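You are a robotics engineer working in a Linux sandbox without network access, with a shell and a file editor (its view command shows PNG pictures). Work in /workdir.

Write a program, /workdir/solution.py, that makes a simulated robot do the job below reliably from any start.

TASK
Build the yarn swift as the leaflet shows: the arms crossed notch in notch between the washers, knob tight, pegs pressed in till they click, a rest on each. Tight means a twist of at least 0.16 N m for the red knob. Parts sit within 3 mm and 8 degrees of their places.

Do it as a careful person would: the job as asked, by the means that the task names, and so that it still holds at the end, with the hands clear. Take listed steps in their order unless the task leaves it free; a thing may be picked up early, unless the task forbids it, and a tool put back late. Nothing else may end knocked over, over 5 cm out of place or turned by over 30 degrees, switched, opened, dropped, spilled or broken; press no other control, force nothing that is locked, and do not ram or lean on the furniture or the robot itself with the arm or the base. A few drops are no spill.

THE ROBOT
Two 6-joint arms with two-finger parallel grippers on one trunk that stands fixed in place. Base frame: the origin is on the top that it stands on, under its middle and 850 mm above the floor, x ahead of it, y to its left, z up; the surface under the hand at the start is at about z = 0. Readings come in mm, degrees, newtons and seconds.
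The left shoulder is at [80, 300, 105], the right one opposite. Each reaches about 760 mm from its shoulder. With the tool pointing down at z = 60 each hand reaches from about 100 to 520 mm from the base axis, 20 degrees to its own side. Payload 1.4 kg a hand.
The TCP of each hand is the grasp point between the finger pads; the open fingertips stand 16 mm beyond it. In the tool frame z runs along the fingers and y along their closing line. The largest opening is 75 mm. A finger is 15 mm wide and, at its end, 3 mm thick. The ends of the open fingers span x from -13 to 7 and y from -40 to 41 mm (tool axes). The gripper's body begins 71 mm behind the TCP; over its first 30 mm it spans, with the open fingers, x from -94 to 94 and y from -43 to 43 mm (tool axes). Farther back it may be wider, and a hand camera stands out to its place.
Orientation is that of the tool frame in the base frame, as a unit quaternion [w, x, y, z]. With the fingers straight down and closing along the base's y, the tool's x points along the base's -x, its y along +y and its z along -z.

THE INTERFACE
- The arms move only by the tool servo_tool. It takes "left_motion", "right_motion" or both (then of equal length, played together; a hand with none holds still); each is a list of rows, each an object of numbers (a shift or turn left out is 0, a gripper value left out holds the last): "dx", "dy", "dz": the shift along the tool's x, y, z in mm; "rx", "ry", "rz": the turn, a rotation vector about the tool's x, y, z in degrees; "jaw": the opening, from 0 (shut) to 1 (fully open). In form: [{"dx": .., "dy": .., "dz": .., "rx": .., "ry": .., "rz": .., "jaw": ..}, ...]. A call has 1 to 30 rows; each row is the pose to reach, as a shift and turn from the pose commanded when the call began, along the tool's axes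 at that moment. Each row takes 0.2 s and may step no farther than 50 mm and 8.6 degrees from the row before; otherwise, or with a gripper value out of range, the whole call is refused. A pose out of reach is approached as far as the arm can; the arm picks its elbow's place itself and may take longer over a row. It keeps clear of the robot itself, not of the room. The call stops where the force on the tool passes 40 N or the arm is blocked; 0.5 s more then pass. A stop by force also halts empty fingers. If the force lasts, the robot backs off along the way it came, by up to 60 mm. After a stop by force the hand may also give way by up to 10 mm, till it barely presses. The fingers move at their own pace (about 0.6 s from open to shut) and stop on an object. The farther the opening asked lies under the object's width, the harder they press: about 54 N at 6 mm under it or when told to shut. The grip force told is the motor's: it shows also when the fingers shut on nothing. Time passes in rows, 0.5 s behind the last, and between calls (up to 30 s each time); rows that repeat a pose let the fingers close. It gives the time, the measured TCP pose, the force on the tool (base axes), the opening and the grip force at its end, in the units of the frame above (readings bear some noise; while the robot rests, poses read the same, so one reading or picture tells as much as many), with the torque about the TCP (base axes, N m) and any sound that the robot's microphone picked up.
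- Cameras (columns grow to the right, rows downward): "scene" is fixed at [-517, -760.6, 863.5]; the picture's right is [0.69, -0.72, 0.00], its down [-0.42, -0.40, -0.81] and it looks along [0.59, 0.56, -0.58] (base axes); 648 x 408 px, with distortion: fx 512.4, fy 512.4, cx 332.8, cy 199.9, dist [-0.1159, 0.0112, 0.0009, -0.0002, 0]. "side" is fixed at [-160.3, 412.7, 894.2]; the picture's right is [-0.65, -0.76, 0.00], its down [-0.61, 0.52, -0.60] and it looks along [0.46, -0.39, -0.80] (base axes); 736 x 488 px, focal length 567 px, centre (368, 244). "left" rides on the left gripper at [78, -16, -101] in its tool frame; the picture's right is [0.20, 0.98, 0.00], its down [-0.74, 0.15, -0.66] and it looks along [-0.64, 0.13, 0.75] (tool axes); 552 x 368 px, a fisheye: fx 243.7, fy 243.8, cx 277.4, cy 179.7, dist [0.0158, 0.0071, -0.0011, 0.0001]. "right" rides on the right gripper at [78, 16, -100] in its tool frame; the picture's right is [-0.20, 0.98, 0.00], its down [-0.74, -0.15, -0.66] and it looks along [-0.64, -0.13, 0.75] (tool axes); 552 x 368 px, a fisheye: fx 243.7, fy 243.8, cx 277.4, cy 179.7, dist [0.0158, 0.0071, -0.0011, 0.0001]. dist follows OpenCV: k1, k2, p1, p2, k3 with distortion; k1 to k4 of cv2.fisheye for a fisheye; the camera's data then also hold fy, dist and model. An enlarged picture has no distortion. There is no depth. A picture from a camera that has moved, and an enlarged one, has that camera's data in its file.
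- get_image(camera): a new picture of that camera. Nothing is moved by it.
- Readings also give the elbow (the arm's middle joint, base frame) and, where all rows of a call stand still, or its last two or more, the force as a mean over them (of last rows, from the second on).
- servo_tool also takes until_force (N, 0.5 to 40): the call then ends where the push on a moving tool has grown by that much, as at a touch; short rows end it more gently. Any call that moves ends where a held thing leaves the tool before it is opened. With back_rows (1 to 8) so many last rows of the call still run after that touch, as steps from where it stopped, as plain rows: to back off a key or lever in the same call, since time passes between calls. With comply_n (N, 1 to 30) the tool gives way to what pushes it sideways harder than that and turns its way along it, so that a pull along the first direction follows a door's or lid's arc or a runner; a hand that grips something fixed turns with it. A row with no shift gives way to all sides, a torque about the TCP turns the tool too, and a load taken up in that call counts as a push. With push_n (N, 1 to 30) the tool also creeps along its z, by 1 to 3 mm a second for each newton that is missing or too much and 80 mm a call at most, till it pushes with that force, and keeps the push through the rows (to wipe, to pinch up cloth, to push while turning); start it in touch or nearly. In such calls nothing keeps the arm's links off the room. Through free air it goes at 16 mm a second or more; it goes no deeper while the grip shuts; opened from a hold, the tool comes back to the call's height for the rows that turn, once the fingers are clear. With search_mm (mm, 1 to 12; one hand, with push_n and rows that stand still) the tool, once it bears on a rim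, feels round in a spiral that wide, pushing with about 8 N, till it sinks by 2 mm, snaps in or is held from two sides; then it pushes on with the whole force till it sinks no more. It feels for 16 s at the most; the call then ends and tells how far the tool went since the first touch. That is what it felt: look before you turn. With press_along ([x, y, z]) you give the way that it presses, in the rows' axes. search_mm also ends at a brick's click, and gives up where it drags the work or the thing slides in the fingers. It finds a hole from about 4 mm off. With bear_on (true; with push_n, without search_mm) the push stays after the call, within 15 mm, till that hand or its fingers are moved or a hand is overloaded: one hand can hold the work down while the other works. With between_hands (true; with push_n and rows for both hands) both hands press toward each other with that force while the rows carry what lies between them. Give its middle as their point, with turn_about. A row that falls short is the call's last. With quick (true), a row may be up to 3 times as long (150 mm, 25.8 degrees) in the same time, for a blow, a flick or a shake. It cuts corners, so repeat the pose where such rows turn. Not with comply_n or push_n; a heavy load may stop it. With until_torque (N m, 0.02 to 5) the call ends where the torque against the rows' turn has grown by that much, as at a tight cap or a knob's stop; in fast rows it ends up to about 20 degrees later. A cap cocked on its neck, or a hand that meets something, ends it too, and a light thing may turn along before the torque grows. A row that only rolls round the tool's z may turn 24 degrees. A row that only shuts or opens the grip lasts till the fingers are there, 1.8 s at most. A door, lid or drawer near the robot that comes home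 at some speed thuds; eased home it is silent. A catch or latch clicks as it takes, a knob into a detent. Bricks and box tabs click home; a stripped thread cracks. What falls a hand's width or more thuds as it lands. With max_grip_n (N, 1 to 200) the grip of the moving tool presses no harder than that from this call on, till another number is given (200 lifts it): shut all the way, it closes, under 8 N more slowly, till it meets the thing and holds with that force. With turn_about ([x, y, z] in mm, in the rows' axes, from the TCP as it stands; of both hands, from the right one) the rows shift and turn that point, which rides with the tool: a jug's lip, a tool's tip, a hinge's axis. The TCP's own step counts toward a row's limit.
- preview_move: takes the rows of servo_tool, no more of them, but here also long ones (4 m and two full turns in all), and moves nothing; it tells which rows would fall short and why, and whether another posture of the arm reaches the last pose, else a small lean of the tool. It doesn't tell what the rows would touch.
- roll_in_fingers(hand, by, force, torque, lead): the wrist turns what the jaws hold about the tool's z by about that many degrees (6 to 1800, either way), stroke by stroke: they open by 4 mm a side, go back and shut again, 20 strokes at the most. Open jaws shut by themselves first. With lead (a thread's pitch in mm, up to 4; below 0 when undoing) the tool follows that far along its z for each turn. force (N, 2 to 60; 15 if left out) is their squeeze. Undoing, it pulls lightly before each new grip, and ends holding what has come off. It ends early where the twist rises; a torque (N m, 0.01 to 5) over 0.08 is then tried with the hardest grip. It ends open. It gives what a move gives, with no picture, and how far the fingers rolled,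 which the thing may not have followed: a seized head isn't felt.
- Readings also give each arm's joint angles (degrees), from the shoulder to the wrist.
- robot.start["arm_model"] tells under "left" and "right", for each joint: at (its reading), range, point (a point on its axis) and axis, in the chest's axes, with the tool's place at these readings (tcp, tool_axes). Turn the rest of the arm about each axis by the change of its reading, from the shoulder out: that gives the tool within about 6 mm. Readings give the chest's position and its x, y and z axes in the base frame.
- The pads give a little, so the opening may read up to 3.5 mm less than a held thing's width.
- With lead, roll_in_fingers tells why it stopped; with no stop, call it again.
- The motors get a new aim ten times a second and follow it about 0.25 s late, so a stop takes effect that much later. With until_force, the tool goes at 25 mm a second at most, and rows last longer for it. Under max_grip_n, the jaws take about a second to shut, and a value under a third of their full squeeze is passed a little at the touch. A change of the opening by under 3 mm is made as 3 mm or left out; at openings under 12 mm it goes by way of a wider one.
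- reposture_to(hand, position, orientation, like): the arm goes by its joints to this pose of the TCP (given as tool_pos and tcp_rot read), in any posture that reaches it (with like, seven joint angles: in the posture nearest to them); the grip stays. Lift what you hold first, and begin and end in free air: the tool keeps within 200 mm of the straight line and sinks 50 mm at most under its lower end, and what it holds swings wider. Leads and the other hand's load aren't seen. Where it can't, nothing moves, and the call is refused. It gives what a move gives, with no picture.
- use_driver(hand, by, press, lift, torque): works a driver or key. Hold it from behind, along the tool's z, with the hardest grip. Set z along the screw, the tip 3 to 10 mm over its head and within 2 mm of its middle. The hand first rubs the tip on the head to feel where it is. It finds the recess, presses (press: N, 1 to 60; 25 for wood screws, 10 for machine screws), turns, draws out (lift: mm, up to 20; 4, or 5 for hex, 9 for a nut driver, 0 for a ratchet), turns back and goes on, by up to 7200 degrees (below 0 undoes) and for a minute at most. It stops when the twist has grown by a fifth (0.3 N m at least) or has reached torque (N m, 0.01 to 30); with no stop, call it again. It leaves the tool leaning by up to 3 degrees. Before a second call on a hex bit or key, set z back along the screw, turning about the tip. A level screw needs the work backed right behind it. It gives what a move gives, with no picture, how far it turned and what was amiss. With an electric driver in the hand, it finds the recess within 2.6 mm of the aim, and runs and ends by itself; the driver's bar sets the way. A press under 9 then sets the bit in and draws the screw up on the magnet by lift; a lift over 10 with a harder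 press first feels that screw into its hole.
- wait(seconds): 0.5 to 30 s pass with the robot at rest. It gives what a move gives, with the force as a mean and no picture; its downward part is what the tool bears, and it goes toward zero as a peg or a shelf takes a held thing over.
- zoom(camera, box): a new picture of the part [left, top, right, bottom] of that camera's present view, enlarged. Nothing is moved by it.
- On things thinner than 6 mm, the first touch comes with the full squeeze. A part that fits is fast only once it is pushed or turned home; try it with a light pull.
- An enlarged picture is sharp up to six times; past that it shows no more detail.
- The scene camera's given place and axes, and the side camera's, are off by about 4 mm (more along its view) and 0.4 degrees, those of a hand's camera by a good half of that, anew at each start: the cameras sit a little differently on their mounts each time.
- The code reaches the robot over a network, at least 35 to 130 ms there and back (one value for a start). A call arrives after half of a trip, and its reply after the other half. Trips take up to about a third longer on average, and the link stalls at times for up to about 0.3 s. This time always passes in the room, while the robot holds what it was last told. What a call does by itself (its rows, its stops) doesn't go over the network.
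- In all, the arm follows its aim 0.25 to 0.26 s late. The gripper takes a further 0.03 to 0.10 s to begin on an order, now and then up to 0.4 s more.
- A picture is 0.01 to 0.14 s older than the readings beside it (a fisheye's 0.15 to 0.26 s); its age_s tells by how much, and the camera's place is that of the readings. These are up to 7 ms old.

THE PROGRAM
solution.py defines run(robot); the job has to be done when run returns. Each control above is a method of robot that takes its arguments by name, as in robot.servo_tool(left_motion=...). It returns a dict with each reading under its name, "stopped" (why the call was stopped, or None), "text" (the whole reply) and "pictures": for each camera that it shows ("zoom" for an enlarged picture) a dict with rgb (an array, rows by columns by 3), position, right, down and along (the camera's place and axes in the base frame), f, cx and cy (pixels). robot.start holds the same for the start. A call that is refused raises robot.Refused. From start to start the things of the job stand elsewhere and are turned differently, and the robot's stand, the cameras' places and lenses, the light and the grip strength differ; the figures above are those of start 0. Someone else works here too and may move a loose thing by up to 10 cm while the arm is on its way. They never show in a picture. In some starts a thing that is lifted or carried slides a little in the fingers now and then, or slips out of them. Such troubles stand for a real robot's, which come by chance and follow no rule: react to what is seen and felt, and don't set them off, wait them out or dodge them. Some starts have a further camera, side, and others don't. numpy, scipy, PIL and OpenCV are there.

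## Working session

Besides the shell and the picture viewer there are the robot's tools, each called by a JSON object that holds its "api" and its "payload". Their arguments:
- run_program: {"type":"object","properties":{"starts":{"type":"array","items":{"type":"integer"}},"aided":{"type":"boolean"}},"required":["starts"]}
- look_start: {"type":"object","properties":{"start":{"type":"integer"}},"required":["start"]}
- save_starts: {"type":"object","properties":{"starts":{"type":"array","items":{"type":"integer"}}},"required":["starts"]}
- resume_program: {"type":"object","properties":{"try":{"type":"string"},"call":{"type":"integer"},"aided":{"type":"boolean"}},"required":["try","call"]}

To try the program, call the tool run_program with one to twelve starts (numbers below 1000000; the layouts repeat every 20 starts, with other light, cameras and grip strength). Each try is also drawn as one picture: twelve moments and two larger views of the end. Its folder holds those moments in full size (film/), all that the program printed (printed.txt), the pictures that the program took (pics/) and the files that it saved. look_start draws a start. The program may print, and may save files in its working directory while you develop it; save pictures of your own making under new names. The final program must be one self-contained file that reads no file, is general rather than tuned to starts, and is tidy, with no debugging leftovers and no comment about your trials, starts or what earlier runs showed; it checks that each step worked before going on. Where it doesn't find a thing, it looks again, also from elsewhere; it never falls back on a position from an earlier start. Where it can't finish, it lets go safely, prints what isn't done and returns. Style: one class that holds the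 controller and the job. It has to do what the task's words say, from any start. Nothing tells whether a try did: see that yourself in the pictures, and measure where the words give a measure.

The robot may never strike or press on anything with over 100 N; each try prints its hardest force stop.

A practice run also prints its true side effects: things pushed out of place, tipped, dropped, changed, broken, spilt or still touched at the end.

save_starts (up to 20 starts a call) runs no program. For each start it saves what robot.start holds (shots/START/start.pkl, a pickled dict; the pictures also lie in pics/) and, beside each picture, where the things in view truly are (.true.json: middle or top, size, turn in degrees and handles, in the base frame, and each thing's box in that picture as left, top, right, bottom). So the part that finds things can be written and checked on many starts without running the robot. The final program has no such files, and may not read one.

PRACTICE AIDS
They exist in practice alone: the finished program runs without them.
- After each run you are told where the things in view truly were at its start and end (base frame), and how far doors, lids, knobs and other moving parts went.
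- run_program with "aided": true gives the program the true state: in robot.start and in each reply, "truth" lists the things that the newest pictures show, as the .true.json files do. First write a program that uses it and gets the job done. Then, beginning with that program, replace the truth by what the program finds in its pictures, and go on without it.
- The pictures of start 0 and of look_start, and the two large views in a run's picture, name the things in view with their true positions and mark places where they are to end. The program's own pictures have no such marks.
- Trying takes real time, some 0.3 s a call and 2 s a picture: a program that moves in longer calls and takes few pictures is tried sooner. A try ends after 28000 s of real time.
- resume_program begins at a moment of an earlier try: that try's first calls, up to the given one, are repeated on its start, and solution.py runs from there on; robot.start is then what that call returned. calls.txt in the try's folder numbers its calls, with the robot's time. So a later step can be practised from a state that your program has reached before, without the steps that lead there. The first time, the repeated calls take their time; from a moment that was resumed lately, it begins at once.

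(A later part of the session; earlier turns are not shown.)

```bash
cd /workdir && cat src/job.py
```

```text
    # Looking round

    VIEWPOINTS = [((230, 300, 168), 0, 0), ((330, 280, 165), 0, 20), ((215, 140, 168), -48, 0),
                  ((275, 20, 170), -52, 20), ((330, 130, 190), -30, 25), ((200, 10, 190), -65, 20),
                  ((260, 390, 160), 20, 5), ((380, -20, 200), -45, 35)]

    def viewpoint(self, hand, number):
        (x, y, z), yaw, lean = self.VIEWPOINTS[number]
        side = np.sign(hand.foot[1])
        return pointing((x, side * y, z), side * yaw, lean)

    def picture(self, hand, points=None):
        """A new view from a hand's camera: all of it, or enlarged round these points of the room."""
        if points is None:
            return self.view_of(hand, self.robot.get_image(camera=hand.side)['pictures'][hand.side])
        pixels = self.project(hand.first_view, carried(inv(self.tool(hand) @ hand.mount), points))
        half = np.clip(np.ptp(pixels, axis=0).max() / 2 + 12, 46, 130)
        middle = np.clip((pixels.min(0) + pixels.max(0)) / 2, half, np.array(hand.first_view.image.shape[1::-1]) - half)
        box = [int(edge) for edge in (*(middle - half), *(middle + half))]
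        return self.view_of(hand, self.robot.zoom(camera=hand.side, box=box)['pictures']['zoom'])

    def survey(self):
        for hand, names in ((self.left, ['dark arm', 'pale arm', 'washer', 'knob']), (self.right, ['rest', 'peg'])):
            self.slide(hand, (-15, 0, 15), pace=15)
            self.travel(hand, self.viewpoint(hand, 0), 75)
            self.calibrate(self.picture(hand, carried(self.tool(hand), gripper_shape(75).edges[:, :3])))
            if hand is self.left:
                self.discover(hand.first_view, names[:2])
            self.search(hand, names + ['base'], self.missing)
            self.park(hand)

    def search(self, hand, names, wanted):
        """Looks from one viewpoint after another for as long as one of these kinds is wanted."""
        for number in range(len(self.VIEWPOINTS)):
            if not any(wanted(name) for name in names):
                return
            options = [(up, nudged(self.viewpoint(hand, number), (0, 0, up))) for up in (0, 40)]
            pose = self.best_stance(hand, options, 0, gripper_shape(100).skin)[1] if number else options[0][1]
            if pose is not None:
                self.travel(hand, pose)
                view = self.picture(hand)
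                self.discover(view, names)
                self.discover(view, names)

    def park(self, hand):
        if norm(self.meant(hand) - self.viewpoint(hand, 0)) > 25:
            self.travel(hand, self.viewpoint(hand, 0))

    def spot(self, hand, part):
        """Looks whether a part is still about where it was, and finds it anew if it is in the picture."""
        view = self.picture(hand)
        self.track(view, 10, [part, *self.nearby(view, 230)])
        if not self.is_there(part):
            self.track(view, 45, [part])
            if not self.is_there(part):
                self.relocate(view, part)
            self.track(view, 6, [part, *self.nearby(view, 230)])
        arms = self.mounted('dark arm', 'pale arm')
        if part is self.base and arms and self.is_there(part):
            for spin in (20, -40, 60, -80, 100, -120, 140, -160, 80):
                if max(arm.match * (arm.seen > 40) for arm in arms) > .6:
                    break
                self.spin_cross(spin)
                self.track(view, 10, [part, *self.nearby(view, 230)])
        return self.is_there(part)

    def relocate(self, view, part):
        start, others = part.pose, self.parts
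        self.parts = [other for other in others if other is not part and (other.parent is None or part.name != 'base')]
        guesses, self.parts = self.candidates(view, part.name, 3), others
        for guess in guesses:
            self.place(part, guess.pose)
            part.attitude = guess.attitude
            self.track(view, 10, [part])
            if self.is_there(part):
                return
        self.place(part, start)

    @property
    def base(self):
        return next(part for part in self.parts if part.name == 'base')

    # Planning the steps

    @staticmethod
    def grip(name, yaw, lean):
        """The tool's pose on a part, in the part's frame."""
        sort = KINDS[name]
        return frame(turn=(0, 0, yaw)) @ pointing(sort.spot, 0, lean) @ frame((0, 0, -sort.depth))

    def places(self, name):
        """The free places for such a part: its parent, where its foot goes there, and how far above it enters."""
        if name == 'peg':
            places = [Bag(parent=arm, at=(x, 0, 7), entry=11)
                      for arm in self.mounted('dark arm', 'pale arm') for x in (-112, 112)]
        elif name == 'rest':
            places = [Bag(parent=peg, at=(0, 0, 11), entry=88) for peg in self.mounted('peg')]
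        else:
            z = {'washer': 77 if self.mounted('washer') else 50, 'knob': 94.5}.get(name, 59)
            return [Bag(parent=self.base, at=(0, 0, z), entry=(92 if name == 'pale arm' else 101) - z)]
        return [place for place in places if not any(
            part.parent is place.parent and norm(part.seat[:3, 3] - place.at) < 50 for part in self.mounted(name))]

    def lean_cost(self, hand, pose, best=0):
        return ((self.turned_from_radial(hand, pose) - best) / 45) ** 2

    def pick_stance(self, hand, part, lean):
        sort = KINDS[part.name]
        yaws = (0, 180) if 'arm' in part.name else range(0, 360, 15)
        poses = [part.pose @ self.grip(part.name, yaw, lean) for yaw in yaws]
        stretch = (max(0, norm((part.pose[:3, 3] - hand.foot)[:2]) - 330) / 30) ** 2
        options = [(self.lean_cost(hand, pose) + stretch, pose)
                   for pose in poses if abs(self.turned_from_radial(hand, pose)) < 130]
        return self.best_stance(hand, options, sort.rise + 25, gripper_shape(sort.width + 18).skin, [part])

    def put_stance(self, hand, name, held, place):
        """The cost and tool pose for putting a part, held so in the tool frame, on this place."""
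        yaws, best = np.arange(0, 360, 7.5), 0
        if name == 'pale arm':
            yaws = heading(self.mounted('dark arm')[0].pose[:, 0]) + np.array([-90, 90])
        if name == 'dark arm':
            best = -45 * np.sign(hand.foot[1])
        at = carried(place.parent.pose, place.at)
        stretch = (max(0, norm((at - hand.foot)[:2]) - (420 if place.parent is self.base else 330)) / 30) ** 2
        poses = [frame(at, (0, 0, yaw)) @ inv(held) for yaw in yaws]
        options = [(self.lean_cost(hand, pose, best) * (1 + 3 * bool(best)) + stretch, pose)
                   for pose in poses if abs(self.turned_from_radial(hand, pose)) < 80]
        skin, ignored = gripper_shape(KINDS[name].width + 10).skin, [place.parent]
        if place.parent is self.base:
            ignored += self.mounted()
        if 'arm' in name:
            skin = np.vstack([skin, carried(held, KINDS[name].shape.skin)])
        return self.best_stance(hand, options, place.entry + 14, skin, ignored)

    def best_place(self, hand, name, held):
        return min(((*self.put_stance(hand, name, held, place), place) for place in self.places(name)),
                   key=lambda option: option[0])

    def plan(self, name):
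        """The cheapest way to mount a part of this kind, as (cost, hand, part, lean)."""
        best = np.inf, None, None, None
        for part in sorted(self.loose(name), key=lambda part: norm(part.pose[:3, 3] - self.base.pose[:3, 3])):
            for hand, (rank, lean) in product((self.left, self.right), enumerate(KINDS[name].leans)):
                if rank < best[0] and norm(part.pose[:3, 3] - hand.foot) < 540:
                    cost = self.best_place(hand, name, inv(self.grip(name, 0, lean)))[0]
                    if cost < np.inf:
                        cost += self.pick_stance(hand, part, lean)[0] + 2 * rank
                    best = min(best, (cost, hand, part, lean), key=lambda option: option[0])
            if best[0] < np.inf:
                break
        return best

    # Handling

    def holds(self, hand, name):
        return abs(self.read(hand, 'width') - KINDS[name].width) < 5 and self.read(hand, 'grasp_force') > 3

    def line_up(self, hand, goal, watched, points, within):
        """Settles at the goal, a function of the parts' poses, till a close look agrees."""
        for _ in range(5):
            self.settle(hand, goal(), min(within * .8, 2))
            self.track(self.picture(hand, points()), 4, watched)
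            if not self.is_there(watched[0]):
                return False
            if self.off_by(hand, goal()) < within:
                break
        return True

    def fetch(self, hand, part, lean):
        """Picks a loose part up; tells whether the hand holds it."""
        sort = KINDS[part.name]
        for _ in range(3):
            pose = self.pick_stance(hand, part, lean)[1]
            if pose is None:
                return False
            grip = inv(part.pose) @ pose
            self.travel(hand, nudged(pose, (0, 0, sort.rise + 25)), sort.width + 18)
            if not self.spot(hand, part):
                self.parts.remove(part)
                return False
            if norm((part.pose @ grip - pose)[:3, 3]) < 18:
                break
        points = part.shape.skin[np.abs(part.shape.skin[:, 0]) < 60]
        if not self.line_up(hand, lambda: nudged(part.pose @ grip, (0, 0, sort.rise)), [part],
                            lambda: carried(part.pose, points), 1.5):
            return False
        self.slide(hand, (0, 0, (part.pose @ grip - self.tool(hand))[2, 3]))
        self.set_jaws(hand, 0, sort.squeeze)
        if self.holds(hand, part.name):
            hand.held, part.hand, part.pose, part.play = part, hand, inv(grip), self.HELD
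            self.slide(hand, (0, 0, 14), pace=4)
            self.slide(hand, (0, 0, sort.rise), pace=10)
        return self.still_held(hand)

    def still_held(self, hand):
        if hand.held and self.holds(hand, hand.held.name):
            return True
        if hand.held:
            self.parts.remove(hand.held)
        hand.held = None
        self.set_jaws(hand, 60)
        self.slide(hand, (0, 0, 25), pace=10)
        return False

    def put(self, hand):
        """Puts the held part on its place; tells whether it was let go there."""
        part = hand.held
        for attempt in range(6):
            _, pose, place = self.best_place(hand, part.name, part.pose)
            if pose is None:
                return False
            yaw, parent = heading((pose @ part.pose)[:, 0]), place.parent

            def above(up):
                turn = yaw
                if part.name == 'pale arm':
                    turn += wrapped(heading(self.mounted('dark arm')[0].pose[:, 0]) - yaw, 90)
                at = carried(parent.pose, np.add(place.at, (0, 0, min(up, place.entry))))
                return frame(at + (0, 0, max(0, up - place.entry)), (0, 0, turn)) @ inv(part.pose)

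            def points():
                return np.vstack([carried(parent.pose, np.add(place.at, ring(32, 0))),
                                  carried(self.tool(hand) @ part.pose, ring(22, 10))])

            aside = frame((0, -32 * np.sign(hand.mount[1, 3]) * ('arm' in part.name), 0))
            self.travel(hand, above(place.entry + 16) @ aside)
            if not self.still_held(hand):
                return False
            if not self.spot(hand, self.base) or self.off_by(hand, above(place.entry + 16) @ aside) > 25:
                continue
            within = 9 if 'arm' in part.name else .6 if part.name == 'peg' else 1.1
            if not self.line_up(hand, lambda: above(place.entry + 6) @ aside, [parent, part, self.base, *self.mounted()],
                                points, within):
                continue
            if 'arm' in part.name:
                self.follow(hand, [above(place.entry + 12) @ aside, above(place.entry + 12)])
                self.settle(hand, above(place.entry + 6), .7)
            if not self.still_held(hand):
                return False
            if self.insert(hand, part, place, above):
                self.let_go(hand, place)
                return True
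        return False

    def let_go(self, hand, place):
        """Opens the fingers on a part that sits in its place, and rises clear."""
        part, parent, at = hand.held, place.parent, place.at
        yaw = heading((inv(parent.pose) @ self.tool(hand) @ part.pose)[:, 0])
        if part.name == 'pale arm':
            parent, at, yaw = self.mounted('dark arm')[0], (0, 0, 0), 90
        hand.held, part.hand, part.parent, part.play = None, None, parent, self.SEATED[part.name]
        part.seat = frame(at, (0, 0, yaw))
        part.pose = parent.pose @ part.seat
        self.set_jaws(hand, KINDS[part.name].width + 14)
        self.slide(hand, (0, 0, max(place.entry, KINDS[part.name].rise) + 8), pace=8)

    SEATED = {'washer': (.5, .5, .4, 1, 1, 1), 'knob': (.5, .5, 1, 1.5, 1.5, 1), 'peg': (.4, .4, .5, 3, 3, 1),
              'rest': (.5, .5, .5, 2, 2, 1), 'dark arm': (.5, .5, .5, 2.5, 2.5, .5), 'pale arm': (.4, .4, .4, 1.5, 1.5, 1)}

    def lower(self, hand, pose, pace=2.5):
        """Slides straight up or down to the height of a pose; tells whether it got there."""
        return self.slide(hand, (0, 0, (pose - self.meant(hand))[2, 3]), pace) < 4.5

    def wiggle(self, hand):
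        """Circles a little, bearing lightly on whatever holds the part up."""
        middle = nudged(self.meant(hand), (0, 0, (self.tool(hand) - self.meant(hand))[2, 3] - 7))
        angles = np.radians(np.arange(0, 721, 45))
        self.follow(hand, [nudged(middle, (3 * np.cos(angle), 3 * np.sin(angle), 0)) for angle in angles] + [middle])

    def square_up(self, hand, above):
        """Turns the pale arm on the spindle till it lies square to the dark one."""
        for _ in range(4):
            self.track(self.picture(hand), 4, [hand.held, *self.family(self.base)])
            twist = turn_of(above(0) @ inv(self.tool(hand)))[2]
            if abs(twist) < .5:
                return
            self.swing(hand, self.base.pose[:3, 3], np.clip(twist, -8, 8), pace=.6)

    def insert(self, hand, part, place, above):
        """Lowers the held part from over its entry on to its seat; backs out if it does not go in."""
        if part.name == 'peg':
            return self.press_peg(hand, above)
        if self.lower(hand, above(max(place.entry - 10, -1.5))):
            if part.name == 'knob':
                return True
            for _ in range(5):
                if part.name == 'pale arm':
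                    self.square_up(hand, above)
                seat = above(7 if part.name == 'rest' else -.5)
                if self.slide(hand, (seat - self.meant(hand))[:3, 3] * [part.name == 'rest', part.name == 'rest', 1]) < 4.5:
                    return True
                self.wiggle(hand)
                if self.lower(hand, seat):
                    return True
                self.lower(hand, above(place.entry - 10))
        self.lower(hand, above(place.entry + 10), pace=5)
        return False

    def press_peg(self, hand, above):
        self.slide(hand, (0, 0, above(3)[2, 3] - self.tool(hand)[2, 3]))
        for push in range(4, 34, 3):
            pose = nudged(self.meant(hand), (0, 0, self.tool(hand)[2, 3] - self.meant(hand)[2, 3]))
            self.follow(hand, [pose] * 2, push=push)
            if self.heard:
                self.follow(hand, [self.tool(hand)] * 2)
                return True
        self.slide(hand, (0, 0, 25))
        return False

    def mount(self, name):
        for _ in range(8):
            for hand in (self.left, self.right)[::1 if name not in ('peg', 'rest') else -1]:
                self.search(hand, [name], lambda name: not self.loose(name))
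            if not self.loose(name):
                break
            if name in ('pale arm', 'peg', 'rest'):
                self.bring_round(self.left if name == 'pale arm' else self.right, name)
            _, hand, part, lean = self.plan(name)
            if hand is None:
                break
            self.park(self.other(hand))
            if self.fetch(hand, part, lean) and self.put(hand):
                self.spot(hand, self.base)
                return
        raise RuntimeError(f'the {name} could not be mounted')

    def other(self, hand):
        return self.right if hand is self.left else self.left

    def bring_round(self, hand, name):
        """Turns the cross until a free place for such a part lies well for this hand."""
        for _ in range(4):
            best = np.inf, 0
            for angle in sorted(range(-180, 181, 15), key=abs):
                effort = 4 * bool(angle) + abs(angle) / 60
                if effort < best[0]:
                    self.spin_cross(angle)
                    for rank, lean in enumerate(KINDS[name].leans[:2]):
                        cost = self.best_place(hand, name, inv(self.grip(name, 0, lean)))[0]
                        best = min(best, (cost + effort + 2 * rank, angle))
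                    self.spin_cross(-angle)
            if not best[1] or not any(self.turn_cross(hand, np.clip(best[1], -most, most)) for most in (105, 60, 30)):
                return

    def turn_cross(self, hand, angle):
        """Takes a peg, or a bare end of an arm, loosely between the fingers and leads it round."""
        pegs, axis, options = self.mounted('peg'), self.base.pose[:3, 3], []
        for arm, x in product(self.mounted('dark arm', 'pale arm'), (-112, 112)):
            part = next((peg for peg in pegs if peg.parent is arm and peg.seat[0, 3] * x > 0), arm)
            for yaw, lean in product((0, 180), (15, 28)):
                grip = pointing((x, 0, 12 if part is arm else 85), yaw, lean) @ frame((0, 0, -6))
                poses = [nudged(arm.pose @ grip, turn=(0, 0, share * angle), about=axis) for share in (0, .5, 1)]
                skin = gripper_shape(KINDS[part.name].width + 24).skin
                cost = self.best_stance(hand, [(lean / 15, poses[0])], 45, skin, [part])[0]
                if cost < np.inf and all(self.within_reach(hand, nudged(pose, (0, 0, up)))
                                         for pose in poses[1:] for up in (0, 45)):
                    options.append((cost + max(self.lean_cost(hand, pose) for pose in poses), part, arm, grip))
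        if not options:
            return False
        _, part, arm, grip = min(options, key=lambda option: option[0])
        width = KINDS[part.name].width
        self.park(self.other(hand))
        self.travel(hand, nudged(arm.pose @ grip, (0, 0, 45)), width + 24)
        if self.spot(hand, self.base) and self.off_by(hand, nudged(arm.pose @ grip, (0, 0, 45))) < 30:
            self.settle(hand, nudged(arm.pose @ grip, (0, 0, 38)), 2)
            if self.slide(hand, (0, 0, -38), pace=5) < 8:
                self.set_jaws(hand, width + 5)
                self.swing(hand, self.base.pose[:3, 3], angle, pace=4)
                self.spin_cross(angle)
                self.set_jaws(hand, width + 24)
            self.slide(hand, (0, 0, 45), pace=9)
            self.spot(hand, self.base)
        return True

    def screwing_stance(self, knob):
        """The hand, its pose on the knob, and how far it can turn each way from there."""
        options = []
        for hand, lean in product((self.right, self.left), (0, 10, 20, 30)):
            at = knob.pose[:3, 3]
            pose = frame(at) @ self.grip('knob', heading(at - hand.foot), lean)
            if self.within_reach(hand, nudged(pose, (0, 0, 26))):
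                back, forth = (sum(10 for _ in takewhile(
                    lambda angle: self.within_reach(hand, nudged(pose, turn=(0, 0, way * angle), about=at)),
                    range(10, 101, 10))) for way in (1, -1))
                options.append((back + forth - 2 * lean, hand, lean, back, forth))
        if not options:
            raise RuntimeError('the knob is out of reach')
        return max(options, key=lambda option: option[0])[1:]

    def tighten(self):
        """Screws the knob down stroke by stroke, then pulls it tight with the full grip."""
        knob = self.mounted('knob')[0]
        hand, lean, back, forth = self.screwing_stance(knob)
        self.park(self.other(hand))

        def over(up, lean=lean):
            at = carried(self.base.pose, knob.seat[:3, 3])
            return frame(at + (0, 0, up)) @ self.grip('knob', heading(at - hand.foot), lean)

        self.travel(hand, over(45, max(lean, 15)), 50)
        self.spot(hand, self.base)
        self.travel(hand, over(26))
        self.line_up(hand, lambda: over(24), [self.base, *self.mounted()],
                     lambda: carried(self.base.pose, [*ring(45, 70), *ring(15, 118)]), 1.2)
        self.slide(hand, (0, 0, (over(0) - self.tool(hand))[2, 3]))
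        axis, firm = self.base.pose[:3, 3], False
        self.swing(hand, axis, back, pace=16, quick=True)
        for _ in range(int(3400 / (back + forth)) + 4):
            start = self.tool(hand)
            self.set_jaws(hand, 0, 200 if firm else 25)
            drop = min((back + forth) / 360 * 1.25, knob.seat[2, 3] - 86)
            if firm:
                free = self.swing(hand, axis, -min(back + forth, 70), pace=3, push=4, until_torque=.25)
            else:
                free = self.swing(hand, axis, -(back + forth), pace=14, drop=drop, quick=True, until_torque=.13)
            turned = -heading((self.tool(hand) @ inv(start))[:, 0])
            turned = (turned + 20) % 360 - 20
            knob.seat = nudged(knob.seat, (0, 0, -min(turned / 360 * 1.25, knob.seat[2, 3] - 86)))
            self.set_jaws(hand, 46)
            if firm and not free and turned < 25:
                break
            firm = not free
            pose = nudged(over(0), turn=(0, 0, back), about=axis)
            self.follow(hand, [nudged(pose, turn=(0, 0, -angle), about=axis)
                               for angle in np.linspace(turned, 0, int(turned / 18) + 2)], quick=True)
        else:
            raise RuntimeError('the knob did not come tight')
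        self.slide(hand, (0, 0, 26), pace=7)
        self.travel(hand, over(50, max(lean, 15)))
        self.spot(hand, self.base)

    STEPS = ['washer', 'dark arm', 'pale arm', 'washer', 'knob', 'tighten'] + ['peg'] * 4 + ['rest'] * 4

    def build(self):
        self.survey()
        for step in self.STEPS:
            self.do(step)

    def do(self, step):
        if step == 'tighten':
            self.tighten()
        else:
            self.mount(step)


def run(robot):
    SwiftBuilder(robot).build()
```

```bash
cd /workdir && cat dev/log.py dev/build.sh dev/lg.sh dev/show.py dev/off.py dev/ed.py; ls; ls tries 2>/dev/null | tail -20
```

```text
# ---- dev logging
import pickle, traceback, time, base64, zlib, copy
NAMES={'swift base':'base','nylon washer':'washer','dark swift arm':'dark arm','pale swift arm':'pale arm','red knob':'knob','swift peg':'peg','yarn rest':'rest'}
LOG=[]; VIEWS=[]; STOP=[None]; RESUME=[None]; SAVED={}
np.set_printoptions(precision=1,suppress=True,linewidth=200)
def say(*a): LOG.append(' '.join(str(x) for x in a))
class Spy:
    def __init__(s,r): s.r=r; s.start=r.start; s.Refused=r.Refused; s.n=0; s.truth=r.start.get('truth') or []
    def __getattr__(s,k):
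        def f(**kw):
            out=getattr(s.r,k)(**kw); s.n+=1
            if out.get('truth') and out.get('pictures'): s.truth=out['truth']
            if out.get('stopped') or out.get('heard') or 'out of reach' in out.get('text',''): say('      !',s.n,k,out.get('stopped'),out.get('heard'),[v for kk,v in out.items() if 'out of reach' in kk])
            return out
        return f
def state(b):
    ps=[{k:(v.side if k=='hand' and v else v.number if k=='parent' and v else v) for k,v in vars(p).items() if k!='shape'} for p in b.parts]
    hs={h.side:{k:(v.number if k=='held' and v else Bag(focal=v.focal,centre=v.centre,fisheye=v.fisheye) if k=='first_view' else v) for k,v in vars(h).items()} for h in(b.left,b.right)}
    return copy.deepcopy(dict(parts=ps,hands=hs,now={k:v for k,v in b.now.items() if k not in('pictures','truth','text')},extra={k:v for k,v in vars(b).items() if k not in('robot','now','left','right','parts','numbers')}))
def restore(st,robot):
    st=copy.deepcopy(st); b=SwiftBuilder.__new__(SwiftBuilder); b.robot=robot; b.now=st['now']; b.numbers=count(1000); vars(b).update(st['extra'])
    b.parts=[Bag(**p,shape=KINDS[p['name']].shape) for p in st['parts']]; N={p.number:p for p in b.parts}
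    for s,h in st['hands'].items():
        h=Bag(**h); h.held=N.get(h.held); h.first_view.image=np.zeros((368,552,3),np.float32); setattr(b,s,h)
    for p in b.parts: p.hand=getattr(b,p.hand) if p.hand else None; p.parent=N.get(p.parent)
    return b
def wrap(name,after=None,before=None):
    f=getattr(SwiftBuilder,name)
    def g(self,*a,**k):
        if before: before(self,*a,**k)
        r=f(self,*a,**k)
        if after: after(self,r,*a,**k)
        return r
    setattr(SwiftBuilder,name,g)
def truths(b,name): return [(o,frame(o['centre'])) for o in b.robot.truth if NAMES.get(o['name'])==name]
def room(b,p): return p.pose if p.hand is None else b.tool(p.hand)@p.pose
def tru(b,p):
    c=carried(room(b,p),(p.shape.low+p.shape.high)/2); T=[o for o,_ in truths(b,p.name)]
    if not T: return None,c
    return min(T,key=lambda o:norm(o['centre']-c)),c
def after_track(b,r,view,reach,only=None):
    s=''
    for p in b.parts:
        if p.seen>20 or (only and p is only[0]):
            o,c=tru(b,p); s+=' %s%s%d/%d'%('*' if p.hand else '^' if p.parent else '',p.name[:3],p.match*100,p.seen)
            if o and (p.hand or p.name=='base' or (only and p is only[0])): s+='[%.1f,%.1f,%.1f]'%tuple(c-o['centre'])
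            if o and 'arm' in p.name and (p.hand or p.parent): s+='y%.1f(%.0f)'%(wrapped(heading(room(b,p)[:,0]),180),wrapped(o['yaw'],180))
    say('    track',b.robot.n,'Z' if view.fisheye is None else 'F',reach,s)
def after_picture(b,r,hand,points=None):
    VIEWS.append(dict(n=b.robot.n,side=hand.side,state=state(b),truth=b.robot.truth))
def fr(b,h): return 'F',b.read(h,'force'),'T',np.array2string(b.read(h,'ft_torque'),precision=2),'w',b.read(h,'width'),b.read(h,'grasp_force')
wrap('track',after_track); wrap('picture',after_picture)
wrap('settle',lambda b,r,h,pose,within=.6:say('    settle',b.robot.n,'off %.1f'%b.off_by(h,pose),'trim',h.trim))
wrap('slide',lambda b,r,h,shift,*a,**k:say('    slide',b.robot.n,np.array(shift,float),'short %.1f'%r,'lat',(b.tool(h)-b.meant(h))[:2,3],*fr(b,h)))
wrap('travel',lambda b,r,h,pose,*a:say('   travel',b.robot.n,h.side,pose[:3,3],'yaw %.0f lean %.0f'%(heading(-pose[:3,0]),180-slant(pose)),r,'err',(b.tool(h)-pose)[:3,3]))
wrap('set_jaws',lambda b,r,h,*a:say('    jaws',b.robot.n,a,*fr(b,h)))
wrap('follow',lambda b,r,h,poses,**k:k.get('push') and say('    push',b.robot.n,k['push'],(b.tool(h)-b.meant(h))[:3,3],turn_of(b.tool(h)@inv(b.meant(h))),'z %.1f'%b.tool(h)[2,3],*fr(b,h),b.heard))
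wrap('swing',lambda b,r,h,about,angle,*a,**k:say('    swing',b.robot.n,angle,r,(b.tool(h)-b.meant(h))[:3,3],'yaw %.0f'%heading(-b.tool(h)[:3,0]),*fr(b,h)))
wrap('screwing_stance',lambda b,r,k:say('  screw',r[0].side,r[1:]))
wrap('calibrate',lambda b,r,v:say('  calibrate',v.hand.side,'%.2f'%v.fingers.match,(inv(v.hand.told_mount)@v.hand.mount)[:3,3]))
wrap('discover',lambda b,r,v,n:say('   discover missing',[(k,b.missing(k)) for k in n if b.missing(k)]))
wrap('plan',lambda b,r,n:say('  plan',n,'%.1f'%r[0],r[1] and r[1].side,r[2] and r[2].pose[:3,3],r[3]))
for _n in('fetch','put','insert','line_up','spot','turn_cross'): wrap(_n,lambda b,r,*a,_n=_n,**k:say('  ',_n,b.robot.n,r,a[1] if _n=='turn_cross' else ''))
def before_do(b,step):
    k=len(SAVED); SAVED[k]=(b.robot.n,step,state(b)); say('STEP',k,step,'call',b.robot.n,'t',b.now['t'])
    if STOP[0]==k: raise KeyboardInterrupt
wrap('do',None,before_do)
def run(robot):
    spy=Spy(robot); t0=time.time()
    try:
        if RESUME[0]:
            k,n,st=pickle.loads(zlib.decompress(base64.b64decode(RESUME[0]))); b=restore(st,spy); spy.n=n
            SAVED.update({i:None for i in range(k)})
            for step in b.STEPS[k:]: b.do(step)
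        else: b=SwiftBuilder(spy); b.build()
    except KeyboardInterrupt: pass
    except BaseException: say(traceback.format_exc()); print(traceback.format_exc()[-600:])
    say('END',spy.n,'real %.0f'%(time.time()-t0)); print('calls',spy.n,'steps',len(SAVED),'real %.0f'%(time.time()-t0))
    open('log.txt','w').write('\n'.join(LOG)+'\n'); pickle.dump(dict(views=VIEWS,saved=SAVED),open('log.pkl','wb'))
#!/bin/bash
# dev/build.sh [final] : concatenates the sources; without "final" the logging patch is appended (stdin: extra code)
cd /workdir
{ cat src/core.py; echo; echo; cat src/see.py; for n in find move job; do echo; cat src/$n.py; done
  if [ "$1" != final ]; then echo; echo; cat dev/log.py; cat; fi; } > solution.py
python3 -m py_compile solution.py
#!/bin/bash
# dev/lg.sh run_start fromstep [tostep] : condensed log
sed -n "/^STEP $2 /,/^STEP ${3:-99} /p" /workdir/runs/$1/log.txt | grep -v "^    slide [0-9]* \[ *0. *0. *[0-9]\|jaws\|line_up.*True\|spot.*True\|fetch.*True\|put.*True" | sed 's/  */ /g' | cut -c1-${W:-170}
exec(open('/workdir/dev/off.py').read())
ns=[int(x) for x in sys.argv[2:]]
shown(sys.argv[1],ns,cols=min(3,len(ns)) if len(ns)!=4 else 2)
# offline harness
import sys,pickle,os,json
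os.chdir('/workdir'); sys.path.insert(0,'dev')
from mont import mont
exec(open('src/core.py').read()); exec(''.join(open(f'src/{n}.py').read()+'\n' for n in ('see','find','move','job') if os.path.exists(f'src/{n}.py')))
SHAPES={k:v.shape for k,v in KINDS.items()}
np.set_printoptions(precision=2,suppress=True,linewidth=170)
NAMES={'swift base':'base','nylon washer':'washer','dark swift arm':'dark arm','pale swift arm':'pale arm','red knob':'knob','swift peg':'peg','yarn rest':'rest'}
def builder(st):
    return SwiftBuilder(Bag(start=pickle.load(open(f'shots/{st}/start.pkl','rb'))))
def true_parts(T,play=(.4,.4,.3,.2,.2,.4)):
    return [Bag(name=NAMES[o['name']],shape=SHAPES[NAMES[o['name']]],pose=frame([*o['centre'][:2],o['foot_top_z'][0]],(0,0,o['yaw'])),hand=None,play=play) for o in T if o['name'] in NAMES]
def overlay(b,view,parts,sc=2,others=()):
    im=cv2.resize(np.clip(view.image[...,::-1],0,255).astype(np.uint8),None,fx=sc,fy=sc,interpolation=cv2.INTER_CUBIC)
    for p in parts:
        e=b.outline(view,p,[*parts,*others])
        if not len(e): continue
        u,n=b.traced(view,b.parent_in_camera(view,p)@p.pose,e); m,c=b.nearest_edges(view,u,n,2)
        for (x,y),mm,cc in zip((u+.5)*sc-.5,m,c): cv2.circle(im,(int(round(x)),int(round(y))),1 if sc>1.5 else 0,(0,255,0) if abs(mm)<1 and cc>.2 else (0,0,255),-1)
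    return im
def loadpic(path):
    p=json.load(open(path[:-4]+'.json')); p['rgb']=cv2.imread(path)[...,::-1].copy()
    return p
def refine(items,name,prof,fixed={},rounds=6,bore=0,spans=(2,1.5,1,.7,.5,.5),sig=.7):
    """items: (builder,view,part,bias,mount) ; regress profile corners"""
    prof=np.array(prof,float); p0=prof.copy()
    for it in range(rounds):
        sh=turned_shape([tuple(x) for x in prof],bore); A=[[] for _ in prof]
        for b,v,p,bias,mount in items:
            h=v.hand; h.bias=bias; h.mount=mount; h.doubt=np.eye(9)*1e-6; p.shape=sh; b.fit(v,[p],spans=spans if it==0 else spans[-3:])
            e=b.outline(v,p); pl=b.parent_in_camera(v,p)@p.pose; u,n=b.traced(v,pl,e); r=np.hypot(e[:,0],e[:,1])
            dr=((b.project(v,carried(pl,e[:,:3]+.1*np.c_[e[:,:2]/r[:,None],0*r]))-u)*n).sum(1)*10; dz=((b.project(v,carried(pl,e[:,:3]+[0,0,.1]))-u)*n).sum(1)*10
            s=np.median(np.hypot(dr,dz)); m,c=b.nearest_edges(v,u,n,max(1.5,s*(1.2 if it<3 else .7)))
            for i,(ri,zi) in enumerate(prof):
                k=(np.abs(r-ri)<1e-6)&(np.abs(e[:,2]-zi)<1e-6); A[i].append(np.c_[dr[k]/s,dz[k]/s,m[k]/s,c[k]*min(s,3)**2,c[k]>.2])
        out=[]
        for i in range(len(prof)):
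            a=np.vstack(A[i]); x=np.zeros(2)
            if len(a)<5: out.append('-'); continue
            for _ in range(8):
                w=a[:,3]/(1+((a[:,2]-a[:,:2]@x)/.25)**2); x=np.linalg.solve(a[:,:2].T*w@a[:,:2]+np.eye(2)*5/sig**2,a[:,:2].T*w@a[:,2]-(prof[i]-p0[i])*5/sig**2)
            prof[i]+=x; out.append('%d/%.2f/%.2f'%(len(a),a[:,4].mean(),np.median(np.abs(a[:,2]-a[:,:2]@x)[a[:,4]>0]) if a[:,4].any() else -1))
        for (i,j),val in fixed.items(): prof[i,j]=val
        prof[:,1]=np.maximum.accumulate(prof[:,1])
    print(name,[tuple(float(y) for y in np.round(x,2)) for x in prof],out,'match',np.mean([it[2].match for it in items]).round(2))
    return prof
_l=open('dev/log.py').read(); exec(_l[_l.index('def state('):_l.index('def wrap(')]); import copy,glob
def replay(run,n):
    """builder, view and truth just before picture n of a try is tracked"""
    d=glob.glob(f'runs/{run}*/log.pkl')[0]; V=pickle.load(open(d,'rb'))['views']; i=[v['n'] for v in V].index(n); e=V[i]
    P=sorted(glob.glob(d[:-7]+'pics/*.png'),key=lambda p:int(os.path.basename(p).split('_')[0]))[-len(V):]
    b=restore(e['state'],None); h=getattr(b,e['side']); d=h.doubt
    v=b.view_of(h,loadpic(P[i])); h.doubt=d
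    return b,v,e['truth']
def shown(run,ns,out='/tmp/v/m.png',cols=3,reach=None):
    ims=[]
    for n in ns:
        b,v,T=replay(run,n); b.track(v,reach or (4 if v.fisheye is None else 10),b.nearby(v,260)); im=overlay(b,v,[p for p in b.in_sight(v) if p.seen],1,b.in_sight(v))
        c=np.zeros((552,552,3),np.uint8); c[:im.shape[0]]=im; cv2.putText(c,str(n),(5,20),0,.7,(255,255,0),2); ims.append(c)
    while len(ims)%cols: ims.append(ims[0]*0)
    cv2.imwrite(out,np.vstack([np.hstack(ims[i:i+cols]) for i in range(0,len(ims),cols)]))
def sub(f,a,b):
    f=f'/workdir/src/{f}.py' if '/' not in f else f; s=open(f).read(); assert s.count(a)>=1,(f,a); open(f,'w').write(s.replace(a,b))
def between(f,a,b,new):
    f=f'/workdir/src/{f}.py' if '/' not in f else f; s=open(f).read(); i=s.index(a); j=s.index(b,i) if b else len(s); open(f,'w').write(s[:i]+new+s[j:])
__pycache__
dev
pics
runs
shots
solution.py
src
start0
```

View /workdir/start0/pics/000_scene.png

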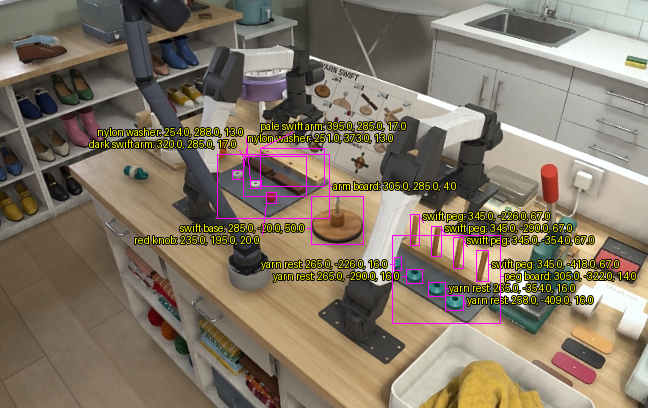

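```bash
cd /workdir && ls runs | tail -8; for s in 0 2; do echo == $s; W=220 dev/lg.sh 024_start$s 6; done
```

```text
022_start0
023_start0
023_start1
023_start2
023_start3
024_start0
024_start1
024_start2
== 0
STEP 6 peg call 231 t 486.4
 plan peg 0.0 right [ 344. -289. 17.] 15
 travel 232 right [ 343. -289. 161.9] yaw 0 lean 15 True err [ 4.2 0.6 -3.6]
 track 233 F 10 peg89/199[-3.2,-2.7,-0.6] peg84/96 peg79/68 peg62/203
 settle 236 off 0.6 trim [-0.4 -1.7 1.1 -0.2 0.1 0.9]
 track 237 Z 4 peg71/201[-2.8,-1.1,-0.4]
 settle 238 off 0.9 trim [-0.4 -1.7 1.1 -0.2 0.1 0.9]
 track 239 Z 4 peg72/202[-3.3,-0.9,-0.4]
 slide 240 [ 0. 0. -34.7] short 0.6 lat [-0.6 -0.9] F [1.6 1.2 3.2] T [-0.02 0.07 -0.04] w 32.2 0.0
 travel 244 right [173. 2.9 177. ] yaw 68 lean 15 True err [-3.6 -6.8 6.6]
 track 245 F 10 ^pal97/367y77.3(-14) ^dar84/373y-12.7(76) ^kno88/195 bas66/303[-4.0,3.9,0.5] *peg86/151[-2.0,4.1,0.2]
 settle 247 off 0.2 trim [ 0. -0.3 -0.4 -0.2 0.6 1.4]
 track 248 Z 4 ^dar89/139[-3.4,3.7,0.2]y-12.6(76) bas59/72[-3.4,4.0,0.6] *peg95/91[-1.8,2.3,-1.0]
 settle 253 off 0.3 trim [ 0.1 -0.1 -0.7 0.1 0.6 1.4]
 track 254 Z 4 ^dar88/139[-3.4,3.3,0.1]y-12.6(76) bas74/70[-3.6,3.4,0.5] *peg95/89[-2.7,1.9,-0.7]
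 slide 255 [ 0. 0. -15.1] short 1.5 lat [-0.5 0.2] F [1.1 4.6 3.5] T [-0.1 -0.03 -0.06] w 12.7 53.8
 push 256 4 [-0.5 0.3 -0.2] [0.1 0.1 0.1] z 159.1 F [-0.3 0.7 1.3] T [ 0.02 -0.02 -0.01] w 12.7 53.9 
 push 257 7 [-0.5 0.2 -0.3] [-0. 0.1 0.2] z 158.8 F [-0.2 1.6 2.3] T [ 0.03 -0.06 -0.01] w 12.7 53.9 
 push 258 10 [-0.4 -0.5 -1.7] [-0.2 0.1 0.2] z 157.1 F [0.1 1.3 5.2] T [ 0.01 -0.04 -0.04] w 12.7 53.9 
 push 259 13 [-0.1 -0.5 -1.6] [-0.1 0. 0.2] z 155.5 F [ 0.5 3.6 12.8] T [-0.04 -0.07 0. ] w 12.7 53.8 
 push 260 16 [-0.4 -0.6 -0.6] [-0.1 -0.1 0.2] z 154.9 F [ 0.9 3.1 15.8] T [-0.06 -0.1 -0.05] w 12.7 53.7 
 push 261 19 [-0.8 -1.3 -0.6] [ 0.2 -0.3 0. ] z 154.3 F [ 0.4 0.7 17.9] T [-0.02 -0.03 -0.03] w 12.7 53.5 
 push 262 22 [-0.9 -1.2 -0.5] [ 0.2 -0.2 0.1] z 153.8 F [-0.1 1.4 20. ] T [-0.04 -0.1 0. ] w 12.7 54.1 
 push 263 25 [ -9.5 0.6 -12.2] [-0.3 3.1 0.8] z 141.6 F [-1.3 1.2 14.5] T [0.07 0.08 0. ] w 12.7 54.0 
 push 264 28 [-22. -4.8 -29.3] [-2.9 6.8 0.8] z 112.3 F [-2.1 1.2 10.1] T [0.23 0.25 0.01] w 12.7 54.2 
 push 265 31 [-25.4 -10.6 -8.6] [-2.5 6.9 0.7] z 103.7 F [-0.2 1. 26.6] T [0.15 0.32 0.02] w 12.7 53.9 
 insert 266 False 
 travel 267 right [171.6 6.1 182.5] yaw 67 lean 15 True err [-1.2 0.6 5.5]
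 track 268 F 10 ^pal96/317y69.9(-21) ^dar88/385y-20.2(69) ^kno90/197 bas69/298[-3.1,3.2,0.5] *peg82/152[-1.5,2.4,-1.3]
 settle 271 off 0.1 trim [-0.1 -0.3 -0.3 -0.1 0.5 1.3]
 track 272 Z 4 ^dar87/134[-3.1,3.3,0.1]y-20.1(69) bas69/56[-3.3,3.4,0.6] *peg95/90[-2.7,0.8,-0.2]
 settle 276 off 0.3 trim [ 0.1 -0.3 -0.3 -0.1 0.7 1.3]
 track 277 Z 4 ^dar87/134[-3.0,2.8,0.1]y-20.2(69) bas70/55[-3.2,3.1,0.5] *peg96/90[-2.7,0.4,-0.6]
 slide 278 [ 0. 0. -14.8] short 2.1 lat [-0.3 -0.8] F [1.5 5.2 4.4] T [-0.08 -0.01 -0.04] w 12.7 54.5
 push 279 4 [-0.4 -1.3 -0.1] [-0.1 0.2 0. ] z 158.2 F [-0.4 -1.3 -1.1] T [ 0.05 -0.08 -0.01] w 12.7 53.8 
 push 280 7 [-0.9 -2.1 -0.1] [-0.4 0.1 0. ] z 158.1 F [-0.4 0.1 1.3] T [ 0.08 -0.04 0.03] w 12.7 54.1 
 push 281 10 [-1.2 -2.7 -0.9] [-0.7 0.2 0.1] z 157.2 F [0.4 2. 5.7] T [ 0.01 -0.02 -0.02] w 12.7 54.6 
 push 282 13 [-1. -3. -1.7] [-0.8 0.1 -0. ] z 155.5 F [ 0.6 2.1 11.9] T [-0.08 0. -0.03] w 12.7 54.0 
 push 283 16 [-1.2 -3.2 -1.4] [-0.2 -0. -0. ] z 154.1 F [ 0.4 2.5 16.2] T [-0.05 -0.05 -0.04] w 12.7 54.6 
 push 284 19 [-1. -3.4 -0.5] [ 0. -0.3 0.1] z 153.5 F [-0.1 1. 18.9] T [ 0.01 -0.06 0.03] w 12.7 53.5 
 push 285 22 [-2.5 -2.5 -2.1] [0.1 0.2 0.2] z 151.4 F [-1.6 0.3 18.7] T [ 0.01 -0.05 0.01] w 12.7 54.2 
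 push 286 25 [-12.4 1.1 -15.4] [0.1 3.9 0.6] z 136.0 F [-1.8 1.7 14.9] T [0.12 0.1 0.01] w 12.7 54.1 
 push 287 28 [-24.1 -4.6 -29.5] [-2.6 7.4 0.8] z 106.5 F [-0.5 2.2 12. ] T [0.28 0.26 0. ] w 12.7 53.8 
 push 288 31 [-25.7 -8.8 -6.2] [-1.3 6.8 0.7] z 100.3 F [-1. 1.6 31.1] T [0.14 0.3 0. ] w 12.7 53.9 
 insert 289 False 
 travel 290 right [ 240. -131.6 179.7] yaw 45 lean 15 True err [ 1. -1.3 -0.9]
 track 291 F 10 ^pal71/279y55.7(-35) bas38/232[1.3,10.3,0.3] *peg75/151[-2.1,0.8,0.7]
 travel 292 right [ 212.6 -124.3 184.2] yaw 53 lean 16 True err [ 0.6 -3.7 0.7]
 track 293 F 10 ^pal92/277y56.1(-35) bas73/346[-7.2,1.8,0.6] *peg74/150[-3.3,0.9,0.1]
 settle 298 off 0.6 trim [ 0.4 -0.4 -0.1 -0.1 0.6 1.8]
 track 299 Z 4 ^pal97/143[-6.3,1.7,0.2]y55.9(-35) bas68/166[-6.3,2.2,0.6] *peg68/92[-2.5,1.6,-1.7]
 settle 302 off 0.5 trim [ 0.9 -0.2 -0.1 -0.2 1. 2. ]
 track 303 Z 4 ^pal98/161[-6.1,1.2,0.1]y55.9(-35) bas72/206[-6.1,1.5,0.6] *peg97/82[-4.4,-1.0,1.7]
 settle 306 off 0.3 trim [ 0.5 -0.2 -0.1 0. 0.6 1.7]
 track 307 Z 4 ^pal95/144[-6.4,0.9,-0.0]y55.9(-35) bas67/169[-6.5,1.2,0.5] *peg96/91[-4.5,-1.5,2.5]
 slide 308 [ 0. 0. -14.2] short 1.1 lat [-0.8 -1.9] F [2.2 2.5 5.2] T [-0.12 0.03 -0.06] w 12.7 54.3
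 push 309 4 [-0.9 -2.2 0. ] [-0.3 -0.1 -0. ] z 155.3 F [1.3 0.9 3. ] T [-0.08 -0.03 -0.05] w 12.7 53.9 
 push 310 7 [-0.8 -2.3 -0.2] [-0.3 -0.1 -0. ] z 155.1 F [-1.1 1.6 3. ] T [-0.03 -0.03 -0.03] w 12.7 53.8 
 push 311 10 [-0.6 -2.2 -1.6] [-0.4 0.1 0.1] z 153.5 F [0.3 0.9 6.3] T [-0.06 -0.01 -0.03] w 12.7 53.7 
 push 312 13 [-0.4 -1.6 -4.2] [-0.3 0.2 0.1] z 149.3 F [-0.2 2.3 10.2] T [-0.05 -0.03 -0.03] w 12.7 54.2 
 push 313 16 [-0.4 -1.9 -2. ] [-0.3 0.2 0.1] z 147.3 F [-1.4 -0.8 15.9] T [ 0.04 -0.06 0.02] w 12.7 53.5 
 push 314 19 [-0.8 -2.2 -0.5] [-0. -0.1 0.1] z 146.7 F [ 0. 1. 18.7] T [ 0.06 -0.05 0. ] w 12.7 53.3 
 ! 315 servo_tool None snap []
 push 315 22 [-1.2 -2.8 -3.7] [-0.2 0.1 0.1] z 143.0 F [-0.4 0.3 18.4] T [ 0.16 -0.14 0. ] w 12.7 53.8 snap
 insert 316 True 
 track 319 F 10 ^pal89/205y56.1(-35) bas72/348[-7.2,-1.2,0.3] ^peg74/185
STEP 7 peg call 319 t 662.6
END 319 real 1170
== 2
STEP 6 peg call 285 t 601.8
 plan peg 3.2 right [ 335.3 -293.8 17. ] 15
 travel 286 right [ 334.5 -293.6 161.9] yaw -4 lean 15 True err [ 0.4 -0.6 -2.5]
 track 287 F 10 res100/86 peg88/194 peg79/206 peg83/185 peg85/199[0.2,-1.2,-0.5]
 settle 289 off 0.7 trim [-0.2 -0.9 0.4 -0.4 0.2 0.3]
 track 290 Z 4 peg68/107[1.6,0.1,-0.6]
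 settle 291 off 1.2 trim [-0.2 -0.9 0.4 -0.4 0.2 0.3]
 track 292 Z 4 peg68/106[1.4,-0.4,-0.4]
 settle 293 off 0.3 trim [-0.2 -0.9 0.4 -0.4 0.2 0.3]
 track 294 Z 4 peg72/101[1.6,-0.2,-0.5]
 slide 295 [ 0. 0. -36.6] short 1.2 lat [-0.9 -1.2] F [2.4 0.2 2.7] T [-0.05 0.07 0.04] w 31.7 0.1
 travel 299 right [ 247.3 -125.8 178.1] yaw 45 lean 15 True err [-0.3 0. 1.2]
 track 300 F 10 ^dar83/360y72.6(74) bas72/260[-2.1,2.0,0.7] *peg73/151[-2.5,4.1,-1.7]
 settle 305 off 1.4 trim [ 0.1 -0.2 0. -0.3 0.2 0.6]
 track 306 Z 4 ^dar84/158[-0.3,0.7,0.3]y72.5(74) bas59/74[-0.3,1.2,0.8] *peg90/83[-2.5,2.1,0.3]
 settle 311 off 1.1 trim [ 0. -0.3 -0.2 -0.1 0.3 0.7]
 track 312 Z 4 ^dar80/146[-1.0,0.1,0.1]y72.5(74) bas63/60[-1.0,0.4,0.6] *peg61/93[-1.7,3.0,-2.8]
 settle 317 off 1.0 trim [ 0.2 -0.3 -0.1 -0.2 0.4 0.6]
 track 318 Z 4 ^dar82/163[-0.8,0.9,-0.1]y72.5(74) bas57/70[-1.0,1.3,0.5] *peg95/82[-1.6,1.9,-2.0]
 settle 320 off 0.3 trim [ 0. -0.5 -0.1 -0.1 0.2 0.4]
 track 321 Z 4 ^dar83/151[-0.7,0.1,-0.1]y72.5(74) bas64/62[-0.8,0.3,0.5] *peg91/90[-3.1,1.6,-1.7]
 settle 326 off 0.9 trim [ 0.1 -0.6 0.1 -0.1 0.3 0.8]
 track 327 Z 4 ^dar81/151[-0.9,-0.2,-0.1]y72.5(74) bas66/62[-1.0,-0.1,0.5] *peg96/90[-3.0,1.0,-0.8]
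 slide 328 [ 0. 0. -15.4] short 1.6 lat [-0.9 -0.5] F [3.1 3.2 4.3] T [-0.08 -0.02 -0.03] w 12.5 53.9
 push 329 4 [-0.8 -0.9 -0.2] [ 0. 0.1 -0.1] z 152.1 F [1.6 1.4 3.1] T [-0.05 -0.03 -0.07] w 12.5 53.6 
 push 330 7 [-0.8 -1.1 -0.3] [0. 0.2 0.2] z 151.8 F [-0.9 2.4 3.1] T [-0.03 -0.01 -0.04] w 12.5 53.8 
 push 331 10 [-1.1 -1. -2.6] [-0.1 0.3 0.2] z 149.2 F [0.6 2.3 5.1] T [-0.05 0.02 -0.04] w 12.5 53.8 
 push 332 13 [-0.9 -1.1 -4.7] [0. 0.3 0.2] z 144.5 F [ 1.4 2.9 11.8] T [-0.04 0.03 -0.02] w 12.5 54.3 
 push 333 16 [-1. -1.3 -2.4] [0.2 0.3 0.1] z 142.1 F [ 0.5 2.2 15.5] T [-0.01 0.01 -0.08] w 12.5 53.6 
 push 334 19 [-1.1 -1.7 -0.4] [0.2 0. 0.1] z 141.7 F [ 0.9 1.1 20.4] T [-0.01 -0.03 -0.02] w 12.5 54.1 
 ! 335 servo_tool None snap []
 push 335 22 [-1.8 -2.5 -3.7] [0.1 0.2 0.1] z 138.0 F [-2. 0. 19.6] T [ 0.12 -0.12 -0.01] w 12.8 54.4 snap
 insert 336 True 
 track 339 F 10 ^dar79/345y72.2(74) bas71/255[0.3,-0.8,0.3] ^peg75/185
STEP 7 peg call 339 t 716.2
END 339 real 1181
```

```bash
cd /workdir && export OMP_NUM_THREADS=1
python3 dev/show.py 024_start0 237 245 248 254 307 319
```

```text
(no output)
```

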